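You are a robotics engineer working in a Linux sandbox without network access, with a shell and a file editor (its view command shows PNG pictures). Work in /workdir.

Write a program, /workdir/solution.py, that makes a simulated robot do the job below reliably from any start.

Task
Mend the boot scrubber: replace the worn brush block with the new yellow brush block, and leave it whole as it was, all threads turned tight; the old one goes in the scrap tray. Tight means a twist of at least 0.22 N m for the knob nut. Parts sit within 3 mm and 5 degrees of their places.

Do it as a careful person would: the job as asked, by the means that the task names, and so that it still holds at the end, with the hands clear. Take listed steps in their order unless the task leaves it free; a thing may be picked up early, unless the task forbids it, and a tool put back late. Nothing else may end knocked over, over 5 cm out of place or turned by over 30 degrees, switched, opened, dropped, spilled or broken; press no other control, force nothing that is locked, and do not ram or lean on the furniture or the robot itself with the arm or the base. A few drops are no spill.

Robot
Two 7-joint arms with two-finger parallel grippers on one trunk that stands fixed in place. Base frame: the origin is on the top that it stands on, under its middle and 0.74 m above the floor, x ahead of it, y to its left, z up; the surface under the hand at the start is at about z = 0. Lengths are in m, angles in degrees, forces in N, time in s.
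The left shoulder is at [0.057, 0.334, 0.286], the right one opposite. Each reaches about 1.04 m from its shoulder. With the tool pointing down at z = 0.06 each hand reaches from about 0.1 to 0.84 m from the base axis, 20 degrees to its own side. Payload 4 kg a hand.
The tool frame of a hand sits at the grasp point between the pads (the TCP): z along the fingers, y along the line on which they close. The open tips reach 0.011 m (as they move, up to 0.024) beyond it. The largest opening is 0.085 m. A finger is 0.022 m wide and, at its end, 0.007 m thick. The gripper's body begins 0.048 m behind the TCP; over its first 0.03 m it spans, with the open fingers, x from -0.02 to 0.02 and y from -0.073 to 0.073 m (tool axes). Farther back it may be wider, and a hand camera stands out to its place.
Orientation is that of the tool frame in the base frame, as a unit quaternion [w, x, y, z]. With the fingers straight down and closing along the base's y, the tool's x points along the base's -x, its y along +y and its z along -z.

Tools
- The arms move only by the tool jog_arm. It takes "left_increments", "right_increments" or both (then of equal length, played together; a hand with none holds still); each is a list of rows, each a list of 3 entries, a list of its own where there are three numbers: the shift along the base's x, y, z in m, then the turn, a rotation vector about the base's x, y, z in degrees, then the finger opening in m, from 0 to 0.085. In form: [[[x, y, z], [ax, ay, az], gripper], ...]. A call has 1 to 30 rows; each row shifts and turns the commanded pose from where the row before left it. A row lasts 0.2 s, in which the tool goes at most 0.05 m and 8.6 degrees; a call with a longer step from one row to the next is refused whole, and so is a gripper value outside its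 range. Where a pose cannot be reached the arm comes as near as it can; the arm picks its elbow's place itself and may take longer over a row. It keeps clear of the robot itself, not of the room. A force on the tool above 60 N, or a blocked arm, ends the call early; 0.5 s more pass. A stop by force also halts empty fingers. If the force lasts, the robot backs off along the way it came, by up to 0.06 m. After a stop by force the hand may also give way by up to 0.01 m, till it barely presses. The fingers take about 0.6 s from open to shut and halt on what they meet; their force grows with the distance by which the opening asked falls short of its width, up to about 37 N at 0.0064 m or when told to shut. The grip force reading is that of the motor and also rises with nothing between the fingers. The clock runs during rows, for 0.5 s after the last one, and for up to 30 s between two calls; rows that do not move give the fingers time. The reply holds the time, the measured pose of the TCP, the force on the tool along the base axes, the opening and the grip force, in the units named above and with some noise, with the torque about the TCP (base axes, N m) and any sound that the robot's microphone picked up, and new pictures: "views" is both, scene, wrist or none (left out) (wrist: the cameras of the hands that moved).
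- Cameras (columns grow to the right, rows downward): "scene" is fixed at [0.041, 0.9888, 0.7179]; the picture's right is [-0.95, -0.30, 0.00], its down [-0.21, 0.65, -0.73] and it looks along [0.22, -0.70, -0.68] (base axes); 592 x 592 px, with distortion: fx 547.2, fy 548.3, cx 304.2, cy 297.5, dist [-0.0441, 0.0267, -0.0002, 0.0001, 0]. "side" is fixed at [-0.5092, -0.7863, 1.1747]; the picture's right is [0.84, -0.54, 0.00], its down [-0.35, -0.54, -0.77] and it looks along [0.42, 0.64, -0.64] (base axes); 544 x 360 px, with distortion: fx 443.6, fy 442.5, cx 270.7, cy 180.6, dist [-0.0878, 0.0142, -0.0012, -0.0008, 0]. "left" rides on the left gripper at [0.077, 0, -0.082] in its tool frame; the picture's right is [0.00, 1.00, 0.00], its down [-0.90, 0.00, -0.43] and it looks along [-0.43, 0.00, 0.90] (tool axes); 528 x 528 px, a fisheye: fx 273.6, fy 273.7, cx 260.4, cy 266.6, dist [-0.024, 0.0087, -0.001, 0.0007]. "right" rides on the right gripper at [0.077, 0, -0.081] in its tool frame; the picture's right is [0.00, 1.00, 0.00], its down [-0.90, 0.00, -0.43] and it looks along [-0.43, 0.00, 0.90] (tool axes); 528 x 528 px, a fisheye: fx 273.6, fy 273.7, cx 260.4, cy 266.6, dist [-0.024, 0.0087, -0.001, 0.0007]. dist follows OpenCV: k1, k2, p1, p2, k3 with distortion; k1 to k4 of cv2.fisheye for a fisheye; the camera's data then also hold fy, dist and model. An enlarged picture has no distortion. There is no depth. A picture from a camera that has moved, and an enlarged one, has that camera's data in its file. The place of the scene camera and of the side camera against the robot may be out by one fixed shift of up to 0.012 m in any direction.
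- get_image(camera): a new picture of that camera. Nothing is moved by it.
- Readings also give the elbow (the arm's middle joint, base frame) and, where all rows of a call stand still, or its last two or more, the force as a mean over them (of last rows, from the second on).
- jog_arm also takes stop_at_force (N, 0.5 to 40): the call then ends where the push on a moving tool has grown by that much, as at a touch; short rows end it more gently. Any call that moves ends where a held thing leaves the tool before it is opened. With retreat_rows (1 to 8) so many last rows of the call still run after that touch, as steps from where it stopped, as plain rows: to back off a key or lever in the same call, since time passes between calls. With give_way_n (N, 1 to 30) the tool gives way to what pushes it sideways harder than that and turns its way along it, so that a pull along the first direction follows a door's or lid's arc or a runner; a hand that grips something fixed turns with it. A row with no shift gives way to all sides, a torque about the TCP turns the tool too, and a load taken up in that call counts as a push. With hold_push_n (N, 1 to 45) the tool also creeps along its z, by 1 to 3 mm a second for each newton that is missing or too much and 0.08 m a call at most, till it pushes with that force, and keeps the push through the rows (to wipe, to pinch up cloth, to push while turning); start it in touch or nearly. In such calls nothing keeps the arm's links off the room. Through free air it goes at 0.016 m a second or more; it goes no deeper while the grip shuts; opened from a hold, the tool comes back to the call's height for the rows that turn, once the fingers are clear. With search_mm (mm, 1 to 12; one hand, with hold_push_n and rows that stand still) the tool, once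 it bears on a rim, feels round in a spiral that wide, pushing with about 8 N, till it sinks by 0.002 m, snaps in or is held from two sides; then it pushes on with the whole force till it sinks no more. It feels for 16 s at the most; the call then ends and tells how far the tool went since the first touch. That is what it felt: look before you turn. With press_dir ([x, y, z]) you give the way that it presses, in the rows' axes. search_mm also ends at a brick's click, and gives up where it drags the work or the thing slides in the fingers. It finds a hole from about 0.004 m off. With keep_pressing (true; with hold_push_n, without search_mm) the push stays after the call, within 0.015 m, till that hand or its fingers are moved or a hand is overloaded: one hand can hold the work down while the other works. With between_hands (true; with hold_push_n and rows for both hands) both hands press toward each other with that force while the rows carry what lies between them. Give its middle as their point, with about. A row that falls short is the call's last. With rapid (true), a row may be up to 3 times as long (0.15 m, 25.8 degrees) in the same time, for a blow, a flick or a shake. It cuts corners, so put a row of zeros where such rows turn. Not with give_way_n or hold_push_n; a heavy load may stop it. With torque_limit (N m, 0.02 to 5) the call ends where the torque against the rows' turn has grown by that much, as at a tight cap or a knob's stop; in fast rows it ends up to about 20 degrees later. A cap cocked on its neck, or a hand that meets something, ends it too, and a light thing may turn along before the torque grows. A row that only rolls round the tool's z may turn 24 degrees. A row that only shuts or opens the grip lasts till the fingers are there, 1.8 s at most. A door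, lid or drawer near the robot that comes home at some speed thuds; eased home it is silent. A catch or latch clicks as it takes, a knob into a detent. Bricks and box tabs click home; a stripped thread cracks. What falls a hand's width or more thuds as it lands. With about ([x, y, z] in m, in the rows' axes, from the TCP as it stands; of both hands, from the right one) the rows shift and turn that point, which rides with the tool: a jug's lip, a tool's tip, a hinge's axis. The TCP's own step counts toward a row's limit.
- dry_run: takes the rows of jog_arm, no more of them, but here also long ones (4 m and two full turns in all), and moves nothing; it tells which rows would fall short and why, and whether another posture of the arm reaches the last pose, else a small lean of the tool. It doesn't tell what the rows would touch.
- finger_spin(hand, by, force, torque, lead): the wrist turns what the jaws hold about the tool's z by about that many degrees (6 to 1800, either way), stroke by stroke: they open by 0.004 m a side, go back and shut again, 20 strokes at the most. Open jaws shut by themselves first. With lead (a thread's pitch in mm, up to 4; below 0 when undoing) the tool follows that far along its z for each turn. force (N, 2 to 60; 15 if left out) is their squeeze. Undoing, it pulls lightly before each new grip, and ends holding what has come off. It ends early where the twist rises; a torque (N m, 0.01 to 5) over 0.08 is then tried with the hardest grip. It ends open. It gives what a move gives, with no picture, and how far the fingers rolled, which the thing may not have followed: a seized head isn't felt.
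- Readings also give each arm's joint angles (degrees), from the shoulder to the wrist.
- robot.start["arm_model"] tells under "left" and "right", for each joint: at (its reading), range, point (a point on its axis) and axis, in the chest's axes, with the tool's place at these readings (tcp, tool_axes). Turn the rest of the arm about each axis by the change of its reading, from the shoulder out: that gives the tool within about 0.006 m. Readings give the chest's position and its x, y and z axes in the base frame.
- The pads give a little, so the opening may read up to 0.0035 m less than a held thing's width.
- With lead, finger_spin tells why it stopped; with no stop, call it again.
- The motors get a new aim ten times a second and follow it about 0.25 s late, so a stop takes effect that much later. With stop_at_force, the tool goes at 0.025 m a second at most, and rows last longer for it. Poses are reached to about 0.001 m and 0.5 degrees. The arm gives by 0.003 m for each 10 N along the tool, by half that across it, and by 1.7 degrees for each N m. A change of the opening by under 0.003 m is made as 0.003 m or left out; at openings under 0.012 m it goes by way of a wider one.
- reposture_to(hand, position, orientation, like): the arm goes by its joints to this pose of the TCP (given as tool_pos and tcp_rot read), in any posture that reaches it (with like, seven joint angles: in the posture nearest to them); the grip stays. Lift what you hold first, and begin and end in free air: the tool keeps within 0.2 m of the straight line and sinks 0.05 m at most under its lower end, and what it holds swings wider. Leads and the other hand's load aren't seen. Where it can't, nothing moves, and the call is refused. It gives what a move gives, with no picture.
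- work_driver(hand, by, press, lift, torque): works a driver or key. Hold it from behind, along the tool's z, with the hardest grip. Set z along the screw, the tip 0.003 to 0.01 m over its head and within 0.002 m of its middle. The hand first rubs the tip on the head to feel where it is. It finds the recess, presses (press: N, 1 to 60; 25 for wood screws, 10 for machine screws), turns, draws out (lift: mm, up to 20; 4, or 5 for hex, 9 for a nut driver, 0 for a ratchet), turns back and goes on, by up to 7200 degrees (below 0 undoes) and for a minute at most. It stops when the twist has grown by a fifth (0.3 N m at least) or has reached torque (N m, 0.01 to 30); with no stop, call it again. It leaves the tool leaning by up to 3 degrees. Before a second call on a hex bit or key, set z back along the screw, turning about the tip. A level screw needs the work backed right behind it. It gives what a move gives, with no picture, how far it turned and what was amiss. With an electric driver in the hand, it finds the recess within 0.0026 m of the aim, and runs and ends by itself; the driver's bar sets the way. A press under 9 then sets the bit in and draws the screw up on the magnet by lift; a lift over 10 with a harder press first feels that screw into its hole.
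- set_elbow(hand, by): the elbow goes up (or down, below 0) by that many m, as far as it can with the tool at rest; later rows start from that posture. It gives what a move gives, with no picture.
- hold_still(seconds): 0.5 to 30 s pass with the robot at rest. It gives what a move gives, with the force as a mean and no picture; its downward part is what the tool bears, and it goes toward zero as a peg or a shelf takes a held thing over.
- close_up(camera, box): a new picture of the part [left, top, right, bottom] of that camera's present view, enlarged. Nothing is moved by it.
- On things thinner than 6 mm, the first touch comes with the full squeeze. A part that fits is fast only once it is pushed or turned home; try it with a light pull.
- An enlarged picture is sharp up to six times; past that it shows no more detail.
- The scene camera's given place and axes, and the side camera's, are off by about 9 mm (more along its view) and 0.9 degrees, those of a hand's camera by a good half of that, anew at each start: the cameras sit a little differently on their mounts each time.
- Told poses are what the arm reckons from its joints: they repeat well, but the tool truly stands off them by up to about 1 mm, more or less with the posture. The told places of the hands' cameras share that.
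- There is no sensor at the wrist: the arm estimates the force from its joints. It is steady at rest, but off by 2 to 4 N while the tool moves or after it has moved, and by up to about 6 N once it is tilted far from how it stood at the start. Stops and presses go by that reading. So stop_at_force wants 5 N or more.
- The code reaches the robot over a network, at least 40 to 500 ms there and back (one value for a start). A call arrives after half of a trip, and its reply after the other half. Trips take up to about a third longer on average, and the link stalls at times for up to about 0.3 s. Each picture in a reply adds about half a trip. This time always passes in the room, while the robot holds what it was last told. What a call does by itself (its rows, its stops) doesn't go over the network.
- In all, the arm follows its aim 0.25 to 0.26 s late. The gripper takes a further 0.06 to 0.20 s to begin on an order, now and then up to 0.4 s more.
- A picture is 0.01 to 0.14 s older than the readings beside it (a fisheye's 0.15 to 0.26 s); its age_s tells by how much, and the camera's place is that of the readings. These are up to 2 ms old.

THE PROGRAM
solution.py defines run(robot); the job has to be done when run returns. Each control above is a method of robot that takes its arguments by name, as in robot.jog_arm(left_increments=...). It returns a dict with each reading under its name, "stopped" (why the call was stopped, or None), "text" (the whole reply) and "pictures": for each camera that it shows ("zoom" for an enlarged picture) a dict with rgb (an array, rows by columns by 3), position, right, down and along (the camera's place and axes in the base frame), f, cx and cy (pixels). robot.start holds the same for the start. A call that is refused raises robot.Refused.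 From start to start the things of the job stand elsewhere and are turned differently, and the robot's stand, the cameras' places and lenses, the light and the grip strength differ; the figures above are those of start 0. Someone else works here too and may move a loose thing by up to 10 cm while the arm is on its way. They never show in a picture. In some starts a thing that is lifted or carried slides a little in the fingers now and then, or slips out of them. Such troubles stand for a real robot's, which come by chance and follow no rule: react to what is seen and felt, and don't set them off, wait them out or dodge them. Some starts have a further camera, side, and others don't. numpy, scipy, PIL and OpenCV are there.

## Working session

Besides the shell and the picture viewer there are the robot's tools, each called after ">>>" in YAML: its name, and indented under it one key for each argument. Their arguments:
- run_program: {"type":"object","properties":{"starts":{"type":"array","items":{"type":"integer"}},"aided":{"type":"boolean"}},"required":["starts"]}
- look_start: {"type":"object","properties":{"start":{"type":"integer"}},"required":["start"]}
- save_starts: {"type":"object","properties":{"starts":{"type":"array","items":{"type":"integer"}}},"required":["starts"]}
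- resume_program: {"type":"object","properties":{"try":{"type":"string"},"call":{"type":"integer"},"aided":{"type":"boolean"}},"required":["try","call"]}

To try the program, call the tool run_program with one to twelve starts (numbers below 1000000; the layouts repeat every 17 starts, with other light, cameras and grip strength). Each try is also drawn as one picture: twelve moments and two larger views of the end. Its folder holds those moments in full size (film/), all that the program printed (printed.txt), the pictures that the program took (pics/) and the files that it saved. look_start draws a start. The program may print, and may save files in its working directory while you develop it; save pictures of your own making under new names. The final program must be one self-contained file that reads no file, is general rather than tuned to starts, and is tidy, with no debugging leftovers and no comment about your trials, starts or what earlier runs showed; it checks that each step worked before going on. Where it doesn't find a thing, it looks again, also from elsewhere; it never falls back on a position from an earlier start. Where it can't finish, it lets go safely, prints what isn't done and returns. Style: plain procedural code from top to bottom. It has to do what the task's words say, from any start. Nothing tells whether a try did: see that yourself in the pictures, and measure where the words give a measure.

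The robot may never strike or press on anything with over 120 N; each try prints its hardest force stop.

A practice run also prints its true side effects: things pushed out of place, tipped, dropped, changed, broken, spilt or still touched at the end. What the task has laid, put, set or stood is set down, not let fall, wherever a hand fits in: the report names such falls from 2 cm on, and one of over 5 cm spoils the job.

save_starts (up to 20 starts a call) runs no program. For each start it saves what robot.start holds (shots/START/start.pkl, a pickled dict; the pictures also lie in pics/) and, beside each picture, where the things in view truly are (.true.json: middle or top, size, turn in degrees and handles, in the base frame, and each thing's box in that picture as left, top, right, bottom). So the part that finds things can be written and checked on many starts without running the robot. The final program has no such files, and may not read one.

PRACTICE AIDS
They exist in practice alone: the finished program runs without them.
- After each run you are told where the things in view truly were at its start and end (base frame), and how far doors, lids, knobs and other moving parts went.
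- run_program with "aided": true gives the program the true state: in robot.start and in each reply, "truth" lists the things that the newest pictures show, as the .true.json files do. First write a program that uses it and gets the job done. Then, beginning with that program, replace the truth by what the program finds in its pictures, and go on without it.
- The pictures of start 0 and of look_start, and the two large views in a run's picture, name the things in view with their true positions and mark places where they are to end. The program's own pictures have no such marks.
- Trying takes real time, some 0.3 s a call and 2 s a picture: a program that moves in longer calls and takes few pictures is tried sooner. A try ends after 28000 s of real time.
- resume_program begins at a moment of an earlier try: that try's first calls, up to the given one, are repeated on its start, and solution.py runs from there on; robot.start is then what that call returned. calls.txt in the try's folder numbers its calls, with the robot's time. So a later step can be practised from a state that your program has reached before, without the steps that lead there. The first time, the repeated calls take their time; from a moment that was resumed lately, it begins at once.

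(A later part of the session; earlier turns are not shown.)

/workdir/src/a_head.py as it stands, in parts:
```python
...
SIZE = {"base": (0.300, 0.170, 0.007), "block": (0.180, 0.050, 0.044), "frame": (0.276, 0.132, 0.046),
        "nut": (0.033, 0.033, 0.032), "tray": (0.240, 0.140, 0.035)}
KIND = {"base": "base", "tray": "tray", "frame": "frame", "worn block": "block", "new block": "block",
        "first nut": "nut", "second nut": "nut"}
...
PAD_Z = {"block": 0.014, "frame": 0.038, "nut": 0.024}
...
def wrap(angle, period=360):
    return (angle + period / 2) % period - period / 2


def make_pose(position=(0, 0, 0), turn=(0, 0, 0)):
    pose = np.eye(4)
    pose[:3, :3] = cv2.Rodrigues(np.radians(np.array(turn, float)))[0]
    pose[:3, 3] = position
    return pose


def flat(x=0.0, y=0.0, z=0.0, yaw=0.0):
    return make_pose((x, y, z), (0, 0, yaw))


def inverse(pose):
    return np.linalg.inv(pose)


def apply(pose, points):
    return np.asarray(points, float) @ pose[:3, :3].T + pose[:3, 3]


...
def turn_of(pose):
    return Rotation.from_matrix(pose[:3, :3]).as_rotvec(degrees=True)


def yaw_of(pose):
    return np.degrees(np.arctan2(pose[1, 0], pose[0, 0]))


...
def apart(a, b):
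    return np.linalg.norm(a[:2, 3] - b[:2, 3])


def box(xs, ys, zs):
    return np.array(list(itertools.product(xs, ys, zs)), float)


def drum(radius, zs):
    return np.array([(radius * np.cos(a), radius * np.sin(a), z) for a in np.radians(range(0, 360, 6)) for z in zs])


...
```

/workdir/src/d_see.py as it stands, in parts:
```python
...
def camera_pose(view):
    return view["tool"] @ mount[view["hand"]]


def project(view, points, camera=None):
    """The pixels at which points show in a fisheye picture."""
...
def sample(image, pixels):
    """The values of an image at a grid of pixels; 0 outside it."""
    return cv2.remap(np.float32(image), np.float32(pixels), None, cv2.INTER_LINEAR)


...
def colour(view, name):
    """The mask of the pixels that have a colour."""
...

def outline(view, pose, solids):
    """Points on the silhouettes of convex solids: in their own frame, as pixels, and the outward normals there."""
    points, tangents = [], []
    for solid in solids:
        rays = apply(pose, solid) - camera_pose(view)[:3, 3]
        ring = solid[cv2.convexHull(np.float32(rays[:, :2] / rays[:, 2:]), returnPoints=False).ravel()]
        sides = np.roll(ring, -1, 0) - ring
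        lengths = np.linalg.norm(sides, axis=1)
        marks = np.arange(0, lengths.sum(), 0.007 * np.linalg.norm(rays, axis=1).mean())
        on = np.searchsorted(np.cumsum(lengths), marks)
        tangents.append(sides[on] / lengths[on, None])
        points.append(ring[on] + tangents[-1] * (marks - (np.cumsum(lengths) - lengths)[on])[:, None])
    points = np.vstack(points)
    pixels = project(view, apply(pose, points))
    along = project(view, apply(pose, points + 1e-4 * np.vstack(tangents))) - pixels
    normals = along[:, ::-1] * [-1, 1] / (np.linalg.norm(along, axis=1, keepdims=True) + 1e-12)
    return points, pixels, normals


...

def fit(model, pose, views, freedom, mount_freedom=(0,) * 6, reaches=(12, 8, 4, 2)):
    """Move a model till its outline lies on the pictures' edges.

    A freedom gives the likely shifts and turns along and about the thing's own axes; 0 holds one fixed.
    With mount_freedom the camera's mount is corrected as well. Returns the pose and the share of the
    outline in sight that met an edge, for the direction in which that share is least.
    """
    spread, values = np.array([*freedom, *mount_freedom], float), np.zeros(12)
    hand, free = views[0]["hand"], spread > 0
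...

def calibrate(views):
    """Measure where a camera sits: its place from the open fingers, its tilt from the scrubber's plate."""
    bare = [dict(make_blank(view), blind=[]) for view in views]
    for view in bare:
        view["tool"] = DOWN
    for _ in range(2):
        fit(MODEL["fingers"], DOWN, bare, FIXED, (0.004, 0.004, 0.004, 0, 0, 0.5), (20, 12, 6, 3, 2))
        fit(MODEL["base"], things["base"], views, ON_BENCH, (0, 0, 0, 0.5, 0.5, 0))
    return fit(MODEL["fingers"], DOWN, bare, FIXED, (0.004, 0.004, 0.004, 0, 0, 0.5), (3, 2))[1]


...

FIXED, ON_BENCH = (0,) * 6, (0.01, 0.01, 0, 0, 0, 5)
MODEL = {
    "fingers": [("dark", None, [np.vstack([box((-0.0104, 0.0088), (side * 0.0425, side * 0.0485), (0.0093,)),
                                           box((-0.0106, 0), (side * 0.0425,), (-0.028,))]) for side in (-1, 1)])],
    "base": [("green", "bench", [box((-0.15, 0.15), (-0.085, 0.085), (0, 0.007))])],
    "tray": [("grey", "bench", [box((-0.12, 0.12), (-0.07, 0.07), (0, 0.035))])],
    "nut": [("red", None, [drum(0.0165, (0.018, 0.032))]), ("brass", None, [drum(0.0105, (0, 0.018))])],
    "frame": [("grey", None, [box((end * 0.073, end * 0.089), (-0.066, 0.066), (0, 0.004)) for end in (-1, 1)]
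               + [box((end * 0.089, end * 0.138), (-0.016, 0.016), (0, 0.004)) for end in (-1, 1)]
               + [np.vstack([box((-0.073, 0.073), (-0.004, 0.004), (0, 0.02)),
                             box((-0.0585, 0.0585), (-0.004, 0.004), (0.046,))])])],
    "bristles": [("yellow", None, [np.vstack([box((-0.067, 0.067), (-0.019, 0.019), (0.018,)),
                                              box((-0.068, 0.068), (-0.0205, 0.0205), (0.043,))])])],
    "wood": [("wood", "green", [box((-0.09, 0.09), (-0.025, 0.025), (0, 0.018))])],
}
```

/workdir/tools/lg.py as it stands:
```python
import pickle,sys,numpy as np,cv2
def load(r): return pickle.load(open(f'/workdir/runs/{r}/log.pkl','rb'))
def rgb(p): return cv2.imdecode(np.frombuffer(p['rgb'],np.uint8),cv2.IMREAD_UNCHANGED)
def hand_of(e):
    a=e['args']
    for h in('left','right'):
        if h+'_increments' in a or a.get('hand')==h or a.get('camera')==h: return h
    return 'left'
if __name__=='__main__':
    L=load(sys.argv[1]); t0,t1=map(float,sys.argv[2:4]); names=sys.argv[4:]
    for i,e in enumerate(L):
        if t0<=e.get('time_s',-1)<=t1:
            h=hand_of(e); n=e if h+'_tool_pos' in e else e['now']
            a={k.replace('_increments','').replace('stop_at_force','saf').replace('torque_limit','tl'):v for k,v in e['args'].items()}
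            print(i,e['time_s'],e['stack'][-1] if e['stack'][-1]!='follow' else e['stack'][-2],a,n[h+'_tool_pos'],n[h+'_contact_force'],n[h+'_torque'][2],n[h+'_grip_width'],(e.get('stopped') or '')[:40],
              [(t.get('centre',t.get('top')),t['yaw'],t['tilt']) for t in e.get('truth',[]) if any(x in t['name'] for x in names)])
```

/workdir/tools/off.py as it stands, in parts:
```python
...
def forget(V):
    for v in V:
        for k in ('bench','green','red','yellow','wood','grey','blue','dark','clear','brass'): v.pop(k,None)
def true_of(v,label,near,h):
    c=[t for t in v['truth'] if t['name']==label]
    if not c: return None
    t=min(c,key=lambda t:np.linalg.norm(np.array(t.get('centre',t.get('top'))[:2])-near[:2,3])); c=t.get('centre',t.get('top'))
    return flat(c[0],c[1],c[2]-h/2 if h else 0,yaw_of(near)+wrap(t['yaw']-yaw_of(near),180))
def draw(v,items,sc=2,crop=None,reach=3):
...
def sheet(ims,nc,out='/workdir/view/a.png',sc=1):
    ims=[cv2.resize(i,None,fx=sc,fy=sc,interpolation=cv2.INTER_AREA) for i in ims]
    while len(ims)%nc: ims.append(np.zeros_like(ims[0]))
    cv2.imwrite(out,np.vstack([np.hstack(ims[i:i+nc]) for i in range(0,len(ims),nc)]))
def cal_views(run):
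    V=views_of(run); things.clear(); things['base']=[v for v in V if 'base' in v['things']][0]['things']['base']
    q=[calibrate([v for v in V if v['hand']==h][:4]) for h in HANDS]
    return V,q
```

View /workdir/view/a.png

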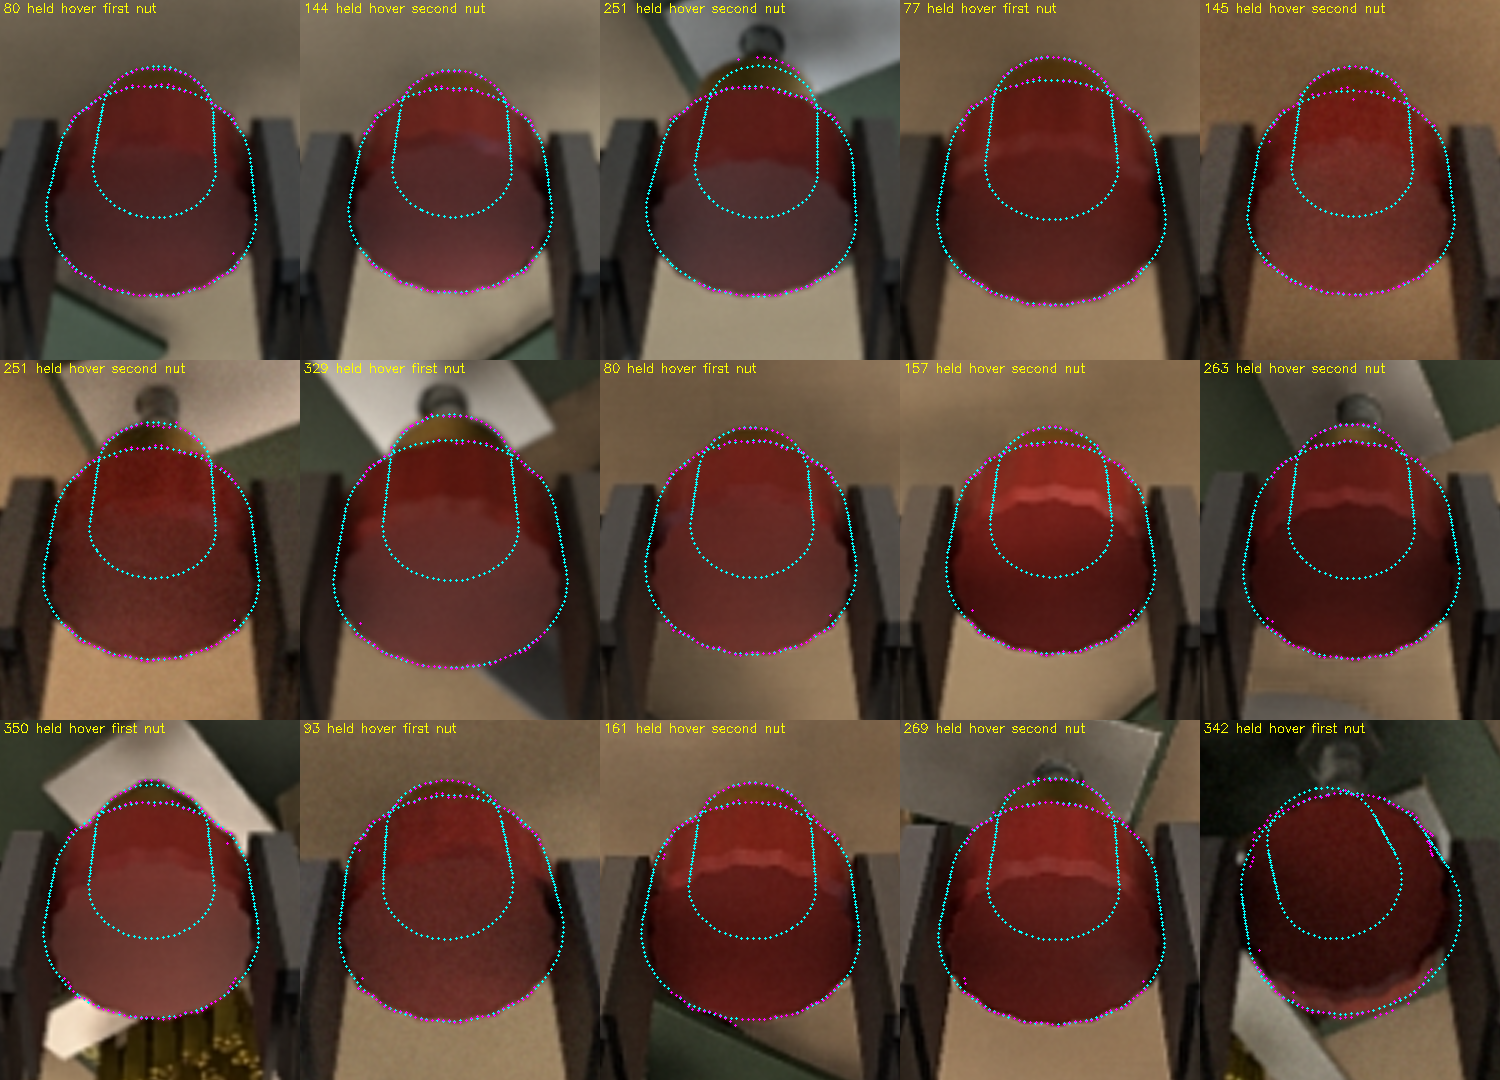

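```bash
cd /workdir && python3 - <<'EOF'
p='/workdir/src/d_see.py'; s=open(p).read()
a=s.index('def outline'); b=s.index('def fit(')
s=s[:a]+'''def outline(view, pose, solid):
    """Points on the silhouette of a convex solid: in its own frame, as pixels, and the outward normals there."""
    rays = apply(pose, solid) - camera_pose(view)[:3, 3]
    ring = solid[cv2.convexHull(np.float32(rays[:, :2] / np.minimum(rays[:, 2:], -0.001)), returnPoints=False).ravel()]
    sides = np.roll(ring, -1, 0) - ring
    lengths = np.linalg.norm(sides, axis=1)
    marks = np.arange(0, lengths.sum() - 1e-6, 0.007 * np.linalg.norm(rays, axis=1).mean())
    on = np.searchsorted(np.cumsum(lengths), marks)
    tangents = sides[on] / lengths[on, None]
    points = ring[on] + tangents * (marks - (np.cumsum(lengths) - lengths)[on])[:, None]
    pixels = project(view, apply(pose, points))
    along = project(view, apply(pose, points + 1e-4 * tangents)) - pixels
    return points, pixels, along[:, ::-1] * [-1, 1] / (np.linalg.norm(along, axis=1, keepdims=True) + 1e-12)


def edges(view, pose, model, reach):
    """The picture's edges near a model's outline: model points, edge pixels, normals; and all normals in sight."""
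    found, uncovered = [], np.uint8(colour(view, "clear"))
    steps = np.arange(-reach - 2.5, reach + 2.6, 0.5)
    for inside, outside, solid in model:
        points, pixels, normals = outline(view, pose, solid)
        lines = pixels[:, None] + steps[:, None] * normals[:, None]
        clear = sample(uncovered, lines) > 0.5
        cv2.fillPoly(uncovered, [np.int32(pixels)], 0)
        if inside is None:
            continue
        within = sample(colour(view, inside), lines) > 0.5
        beyond = clear & (sample(colour(view, outside), lines) > 0.5 if outside else ~within)
        if inside == "yellow":  # Bristles have no sharp edge of their own.
            shades = sample(cv2.GaussianBlur(100.0 * colour(view, inside), (0, 0), 1.5), lines)[..., None]
        else:
            shades = sample(view["rgb"], lines)
        slope = np.linalg.norm(shades[:, 4:] - shades[:, :-4], axis=2)
        before, peak, after = slope[:, 2:-4], slope[:, 3:-3], slope[:, 4:-2]
        merit = peak * (within[:, :-10] & beyond[:, 10:] & (peak >= before) & (peak > after))
        best = np.arange(len(points)), (merit * (1 - 0.5 * np.abs(steps[5:-5]) / reach)).argmax(1)
        good = merit[best] > 6
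        bend = np.minimum(before - 2 * peak + after, -1e-6)
        shift = steps[5:-5][best[1]] + 0.25 * ((before - after) / bend)[best]
        found.append((points[good], (pixels + shift[:, None] * normals)[good], normals[good],
                      normals[clear[:, len(steps) // 2 + 5]]))
    return [np.vstack(part) for part in zip(*found)]


'''+s[b:]
a=s.index('FIXED, ON_BENCH')
s=s[:a]+'''FIXED, ON_BENCH = (0,) * 6, (0.01, 0.01, 0, 0, 0, 5)

# What the things look like: convex solids from front to back, each with its own colour and the one round it.
# A solid without a colour only hides what lies behind it.
TUFTS = np.vstack([box((-0.067, 0.067), (-0.019, 0.019), (0.018,)), box((-0.068, 0.068), (-0.0205, 0.0205), (0.043,))])
WOOD = box((-0.09, 0.09), (-0.025, 0.025), (0, 0.018))
FIN = np.vstack([box((-0.073, 0.073), (-0.004, 0.004), (0, 0.02)), box((-0.0585, 0.0585), (-0.003, 0.003), (0.046,))])
MODEL = {
    "fingers": [("dark", None, np.vstack([box((-0.0104, 0.0088), (side * 0.0425, side * 0.0485), (0.0093,)),
                                          box((-0.0106, 0), (side * 0.0425,), (-0.028,))])) for side in (-1, 1)],
    "base": [("green", "bench", box((-0.15, 0.15), (-0.085, 0.085), (0, 0.007)))],
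    "tray": [("grey", "bench", box((-0.12, 0.12), (-0.07, 0.07), (0, 0.035)))],
    "nut": [("red", None, drum(0.0165, (0.018, 0.032))), ("brass", None, drum(0.0105, (0, 0.018)))],
    "frame": [("grey", None, FIN)]
             + [("grey", None, box((end * 0.073, end * 0.089), (-0.066, 0.066), (0, 0.004))) for end in (-1, 1)]
             + [("grey", None, box((end * 0.089, end * 0.138), (-0.016, 0.016), (0, 0.004))) for end in (-1, 1)],
    "bristles": [("yellow", None, TUFTS)],
    "wood": [(None, None, TUFTS * [1.03, 1.1, 1]), ("wood", "green", WOOD)],
}


'''
open(p,'w').write(s)
p='/workdir/tools/off.py'; s=open(p).read()
s=s.replace("yaw_of(near)+wrap(t['yaw']-yaw_of(near),180))","yaw_of(near)+wrap(t['yaw']-yaw_of(near),180)*('nut' not in label))")
open(p,'w').write(s)
EOF
cat > /tmp/t.py <<'EOF'
exec(open('/workdir/tools/off.py').read())
ims=[]; R=[]
for s in (18,22,24,25,30):
    V,q=cal_views(f'007_start{s}')
    for v in V:
        l=v['label']
        if not l.startswith(('held hover','held near')): continue
        name=' '.join(l.split()[2:]); kind=KIND[name]
        near=v['tool']@inverse(v['held'][v['hand']][1]); near=flat(*near[:3,3],np.degrees(np.arctan2(v['tool'][0,1],-v['tool'][1,1])))
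        if apart(near,v['things']['base'])>.13: continue
        lab={'nut':'knob nut','frame':'clamp frame','block':'yellow brush block'}[kind]; H=SIZE[kind][2]; m=MODEL[{'block':'wood'}.get(kind,kind)]
        t=true_of(v,lab,near,H); tilt=min([x for x in v['truth'] if lab==x['name']],key=lambda x:np.linalg.norm(x['centre'][:2]-near[:2,3]))['tilt']
        p,q=max((fit(m,t@flat(z=H/2)@make_pose(turn=(0,a,0))@flat(z=-H/2),[v],(.005,.002,.004,0,10 if kind=='nut' else 2,0 if kind=='nut' else .5)) for a in ((0,-30,30,-60,60) if kind=='nut' else (0,))),key=lambda r:r[1]); d=inverse(t)@p@flat(z=H/2)
        tb=true_of(v,'scrubber base',v['things']['base'],0); b,qb=fit(MODEL['base'],tb,[v],(.004,.004,.0007,.2,.2,1))
        loc=apply(inverse(tb),t[:3,3]); db=apply(inverse(t),apply(b,loc))
        print(s,'%-22s'%l,'%.2f'%q,(d[:3,3]*1000-[0,0,H*500]).round(1),turn_of(d)[1:].round(1),'tilt',tilt,' base %.2f'%qb,(db*1000).round(1),round(wrap(yaw_of(b)-yaw_of(tb)),1))
        if kind=='nut': ims.append(draw(v,[(m,p),(MODEL['base'],b)],1)[:430])
        forget([v])
sheet(ims,4,sc=.75)
EOF
python3 /tmp/t.py
```

```text
18 held hover new block   0.90 [-0.   0.2  1. ] [0.7 0.2] tilt 0  base 0.43 [0.4 0.3 0.7] -0.3
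18 held near new block    0.93 [ 0.1 -0.1  0.7] [0.7 0.1] tilt 0  base 0.68 [0.1 0.  0.7] -0.3
18 held hover frame       0.67 [ 0.2 -1.5 -1. ] [-0.2 -0.6] tilt 0  base 0.65 [ 0.8 -0.9  0.6] -0.7
18 held near frame        0.61 [-0.2 -1.  -0.2] [-0.1 -0.6] tilt 0  base 0.66 [ 0.4 -0.6  0.5] -0.7
18 held hover second nut  0.52 [-1.5 -0.4 -1.4] [-5.3  0. ] tilt 7  base 0.52 [ 0.  -0.7 -0.1] -0.7
22 held hover new block   0.39 [ 1.  -0.4  0.4] [0.9 0.1] tilt 0  base 0.32 [ 1.4 -0.1 -0. ] 0.1
22 held near new block    0.93 [ 1.1 -0.2 -0.7] [0.4 0.1] tilt 0  base 0.59 [ 1.3 -0.2 -1. ] 0.1
22 held hover frame       0.65 [-0.  -0.5 -1.4] [-0.7 -0.3] tilt 0  base 0.64 [ 0.3 -0.   0. ] -0.1
22 held near frame        0.65 [ 0.1 -0.5 -0.3] [-0.4 -0.3] tilt 0  base 0.66 [0.8 0.4 0.3] -0.1
22 held hover second nut  0.71 [-4.5 -0.3  0.4] [32.5 -0. ] tilt 0  base 0.52 [ 0.2 -0.8  0.1] 0.1
22 held hover first nut   0.71 [-2.4  0.  -1.4] [ 2. -0.] tilt 0  base 0.52 [-2.2 -0.9 -1. ] 0.1
24 held hover new block   0.24 [-0.1 -0.1  0.1] [-0.   0.3] tilt 0  base 0.30 [ 0.7  0.5 -0.1] 0.1
24 held near new block    0.86 [-0.3  0.3 -0.6] [0.2 0.3] tilt 0  base 0.03 [-0.1  0.4  0.1] 0.1
24 held hover frame       0.66 [ 1.  -0.1  0.6] [ 0.4 -0.2] tilt 0  base 0.65 [-0.3  0.2  0.1] 0.1
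24 held near frame        0.63 [ 0.4 -0.7  0.9] [ 0.6 -0.3] tilt 0  base 0.66 [-0.5 -0.  -0.2] 0.1
24 held hover second nut  0.86 [-1.4  0.8  2.2] [25.1 -0. ] tilt 0  base 0.56 [0.9 0.1 0.4] 0.0
24 held hover first nut   0.68 [-0.   0.4 -0.7] [-0.2 -0. ] tilt 0  base 0.61 [-0.3  0.7 -0. ] 0.1
25 held hover new block   0.01 [1.4 1.5 0.9] [ 4.5 -1.1] tilt 2  base 0.03 [-0.7  0.2  0.7] -0.7
25 held near new block    0.89 [-0.5 -0.7 -1.1] [ 1.6 -0.3] tilt 2  base 0.00 [-0.4 -0.6  0. ] -0.6
25 held hover frame       0.74 [-0.3  0.1 -2.4] [-0.7  0.1] tilt 0  base 0.60 [0.1 0.1 0.4] -0.4
25 held near frame        0.74 [-0.2  0.3 -1.8] [-0.3  0.1] tilt 0  base 0.51 [ 0.2 -0.2  0.3] -0.4
25 held hover second nut  0.91 [-5.7 -1.6  3.8] [46.8  0. ] tilt 0  base 0.49 [0.  0.4 2.4] -0.3
25 held hover first nut   0.80 [-2.6  0.5 -0.6] [59.4  0. ] tilt 54  base 0.42 [-0.2  1.2 -0.2] -0.3
30 held hover new block   0.74 [-0.2  0.1  0.5] [0.9 0.1] tilt 0  base 0.43 [-0.6  1.2 -0.3] 0.4
30 held near new block    0.93 [0.3 0.8 0.6] [ 0.5 -0.4] tilt 0  base 0.64 [ 0.1  0.9 -0.3] 0.4
30 held hover frame       0.67 [ 0.3  0.5 -0.9] [-0.3  0.3] tilt 0  base 0.65 [0.  0.9 0.1] 0.4
30 held near frame        0.69 [-0.   1.  -0.4] [-0.1  0.3] tilt 0  base 0.68 [ 0.2  1.3 -0.1] 0.4
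30 held hover second nut  0.70 [ 0.2  0.2 -0.2] [0.7 0. ] tilt 0  base 0.96 [-0.4  0.2  0.5] 0.6
30 held hover first nut   0.84 [ 1.6 -0.   3.3] [21.8  0. ] tilt 0  base 0.54 [ 0.4 -0.2  0.4] 0.2
```

View /workdir/view/a.png

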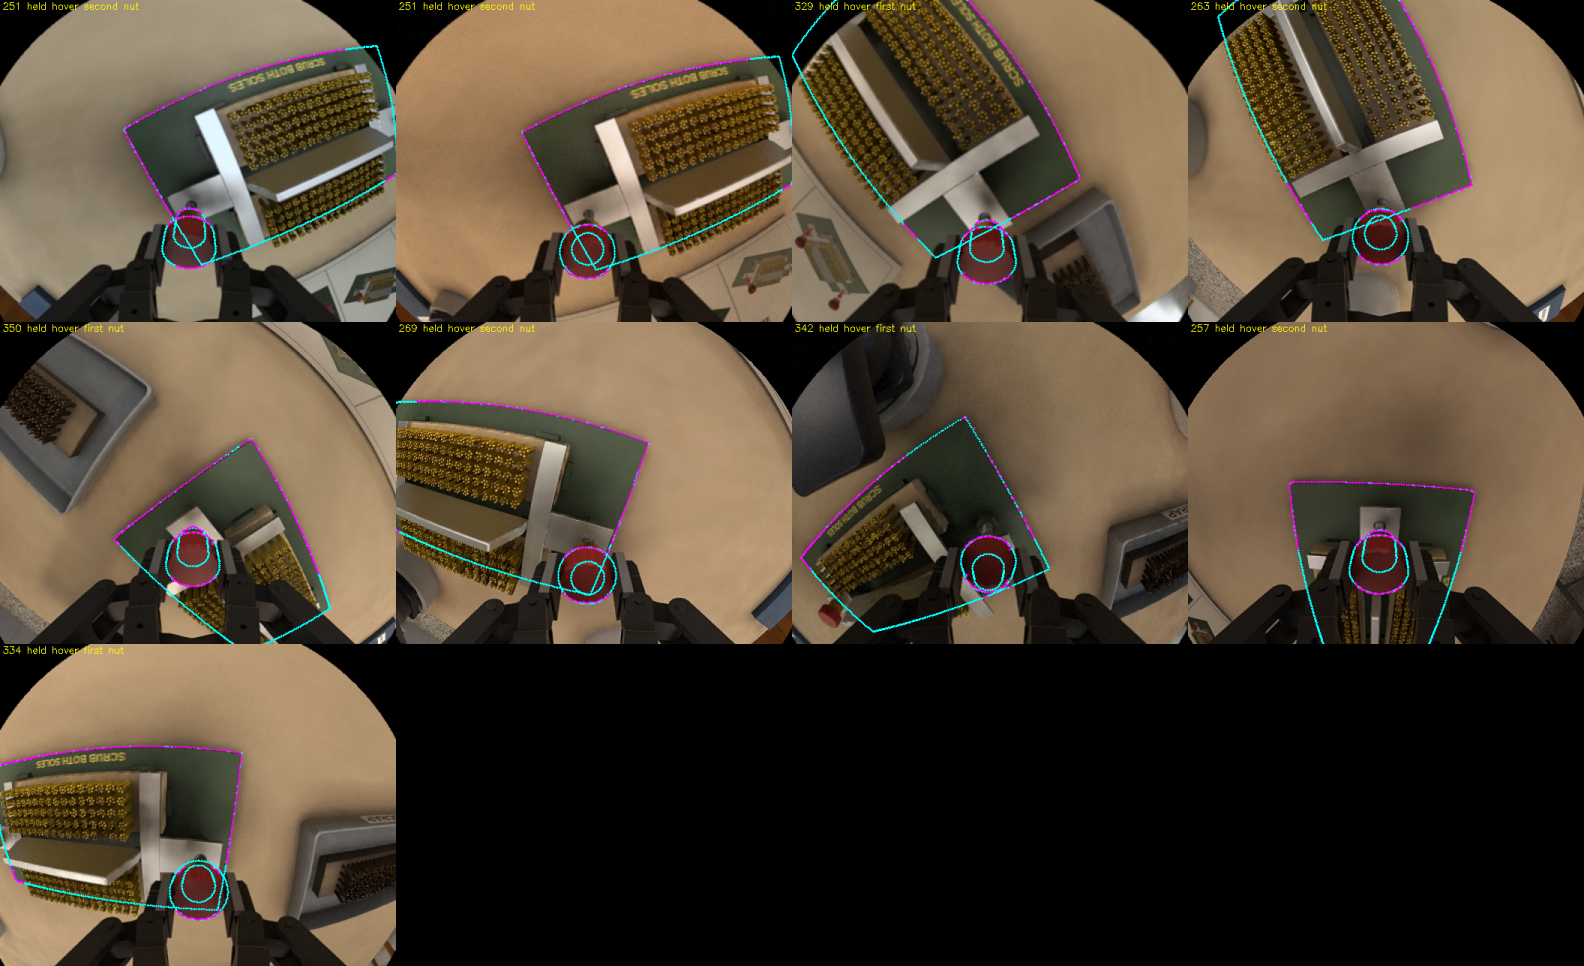

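```bash
cd /workdir && python3 - <<'EOF'
p='/workdir/src/d_see.py'; s=open(p).read()
s=s.replace('''def calibrate(''','''def explained(model, pose, views):
    """How many more pixels inside a model's silhouette have the right colour than the wrong one."""
    count = 0
    for view in views:
        drawn = np.zeros(view["rgb"].shape[:2], np.uint8)
        for number in range(len(model), 0, -1):
            cv2.fillPoly(drawn, [np.int32(16 * outline(view, pose, model[number - 1][2])[1])], number, shift=4)
        for number, (inside, _, _) in enumerate(model, 1):
            count += 2 * colour(view, inside)[drawn == number].sum() - colour(view, "clear")[drawn == number].sum()
    return count


def calibrate(''')
open(p,'w').write(s)
EOF
cat > /tmp/t.py <<'EOF'
exec(open('/workdir/tools/off.py').read())
for s in (18,22,24,25,30):
    V,q=cal_views(f'007_start{s}'); last=None
    for v in V:
        l=v['label']
        if not l.startswith('held'): continue
        name=' '.join(l.split()[2:]); kind=KIND[name]
        if kind=='block' or v['t']<440 or (kind=='frame' and s in(24,25) and v['t']<480): continue
        near=v['tool']@inverse(v['held'][v['hand']][1]); near=flat(*near[:3,3],np.degrees(np.arctan2(v['tool'][0,1],-v['tool'][1,1])))
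        H=PAD_Z[kind]; m=MODEL[kind]
        p,q=max((fit(m,near@flat(z=H)@make_pose(turn=(0,a,0))@flat(z=-H),[v],(.005,.002,.004,0,10 if kind=='nut' else 2,0 if kind=='nut' else .5)) for a in ((0,-30,30,-60,60) if kind=='nut' else (0,))),key=lambda r:explained(m,r[0],[v])); d=inverse(near)@p
        print(('\n%d %-11s'%(s,name) if name!=last else '')+' |%s %.1f %.1f %.1f p%.1f y%.2f'%(l.split()[1][0],*d[:3,3]*1000,*turn_of(d)[1:]),end=''); last=name
        forget([v])
EOF
python3 /tmp/t.py
```

```text
18 frame       |g 0.1 0.0 0.8 p0.1 y0.04 |l 0.4 0.1 -6.7 p-3.0 y0.00 |h 0.2 -0.1 -0.0 p-0.2 y0.00 |n 0.2 -0.1 0.4 p-0.0 y-0.02 |d 0.2 -0.1 1.8 p0.4 y-0.04
18 second nut  |g -0.3 -0.0 -0.6 p1.0 y-0.00 |h 2.0 0.2 -0.5 p-5.2 y-0.00 |d 2.2 0.1 -0.3 p-5.4 y-0.00
18 first nut   |g -18.4 -0.1 -34.0 p36.8 y-0.00
22 frame       |g 2.1 0.4 -1.1 p-0.6 y0.01 |l 2.8 0.2 -15.0 p-7.0 y0.01 |h 2.1 -0.3 -1.2 p-0.8 y0.13 |n 2.1 -0.4 -0.6 p-0.4 y0.11 |d 2.1 -0.3 -0.5 p-0.5 y0.15
22 second nut  |g 0.2 0.2 0.1 p0.2 y-0.00 |h -0.3 0.1 -0.2 p1.0 y-0.00 |d -2.4 0.3 -1.9 p1.5 y-0.00
22 first nut   |g -1.7 0.0 -2.1 p0.5 y0.00 |h -2.0 0.0 -1.9 p1.7 y-0.00 |d -1.5 0.1 -1.7 p0.7 y0.00
24 frame       |g 0.3 -0.2 1.6 p0.6 y-0.06 |l 1.0 0.1 -12.4 p-5.6 y-0.09 |h 0.2 -0.4 1.3 p0.4 y0.15 |n 0.1 -0.3 1.5 p0.7 y0.11 |d 0.2 -0.3 1.3 p0.3 y0.26
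24 second nut  |g -0.6 0.1 -0.6 p0.6 y-0.00 |h -0.2 0.1 -0.2 p0.3 y-0.00 |d -0.6 0.0 -0.5 p0.5 y0.00
24 first nut   |g -0.6 0.1 -0.2 p-0.1 y0.00 |h -24.0 0.2 14.0 p68.0 y0.00 |d -0.3 0.3 -0.0 p-0.9 y-0.00
25 frame       |g 2.2 0.1 -6.9 p-3.1 y-0.42 |l 2.4 0.2 -10.0 p-4.3 y-0.40 |h 2.0 0.0 -1.9 p-0.8 y-0.39 |n 2.0 -0.0 -0.7 p-0.4 y-0.37 |d 3.2 0.4 -5.4 p-4.4 y-0.66
25 second nut  |g -2.5 0.1 -0.7 p0.7 y-0.00 |h -2.9 0.0 -0.8 p1.6 y-0.00 |d -2.8 -0.0 -1.0 p0.8 y-0.00
25 first nut   |g -0.4 0.0 0.9 p0.6 y0.00 |h -25.4 -0.2 2.4 p59.8 y0.00 |d -26.3 -0.2 2.8 p61.9 y-0.00
30 frame       |g 2.0 0.0 0.2 p-0.2 y0.03 |l 2.0 -0.1 0.5 p0.1 y-0.01 |h 2.0 0.1 0.1 p-0.3 y-0.10 |n 2.0 0.1 0.6 p-0.1 y-0.09 |d 1.9 0.2 1.3 p0.0 y-0.14
30 second nut  |g -1.9 -0.1 0.0 p0.5 y0.00 |h -2.1 -0.1 -0.1 p0.6 y-0.00 |d -2.1 -0.1 -0.0 p0.7 y0.00
30 first nut   |g 0.2 0.1 0.2 p0.7 y0.00 |h 0.3 -0.1 0.1 p0.4 y0.00 |d -0.2 -0.1 -0.3 p0.6 y-0.00
```

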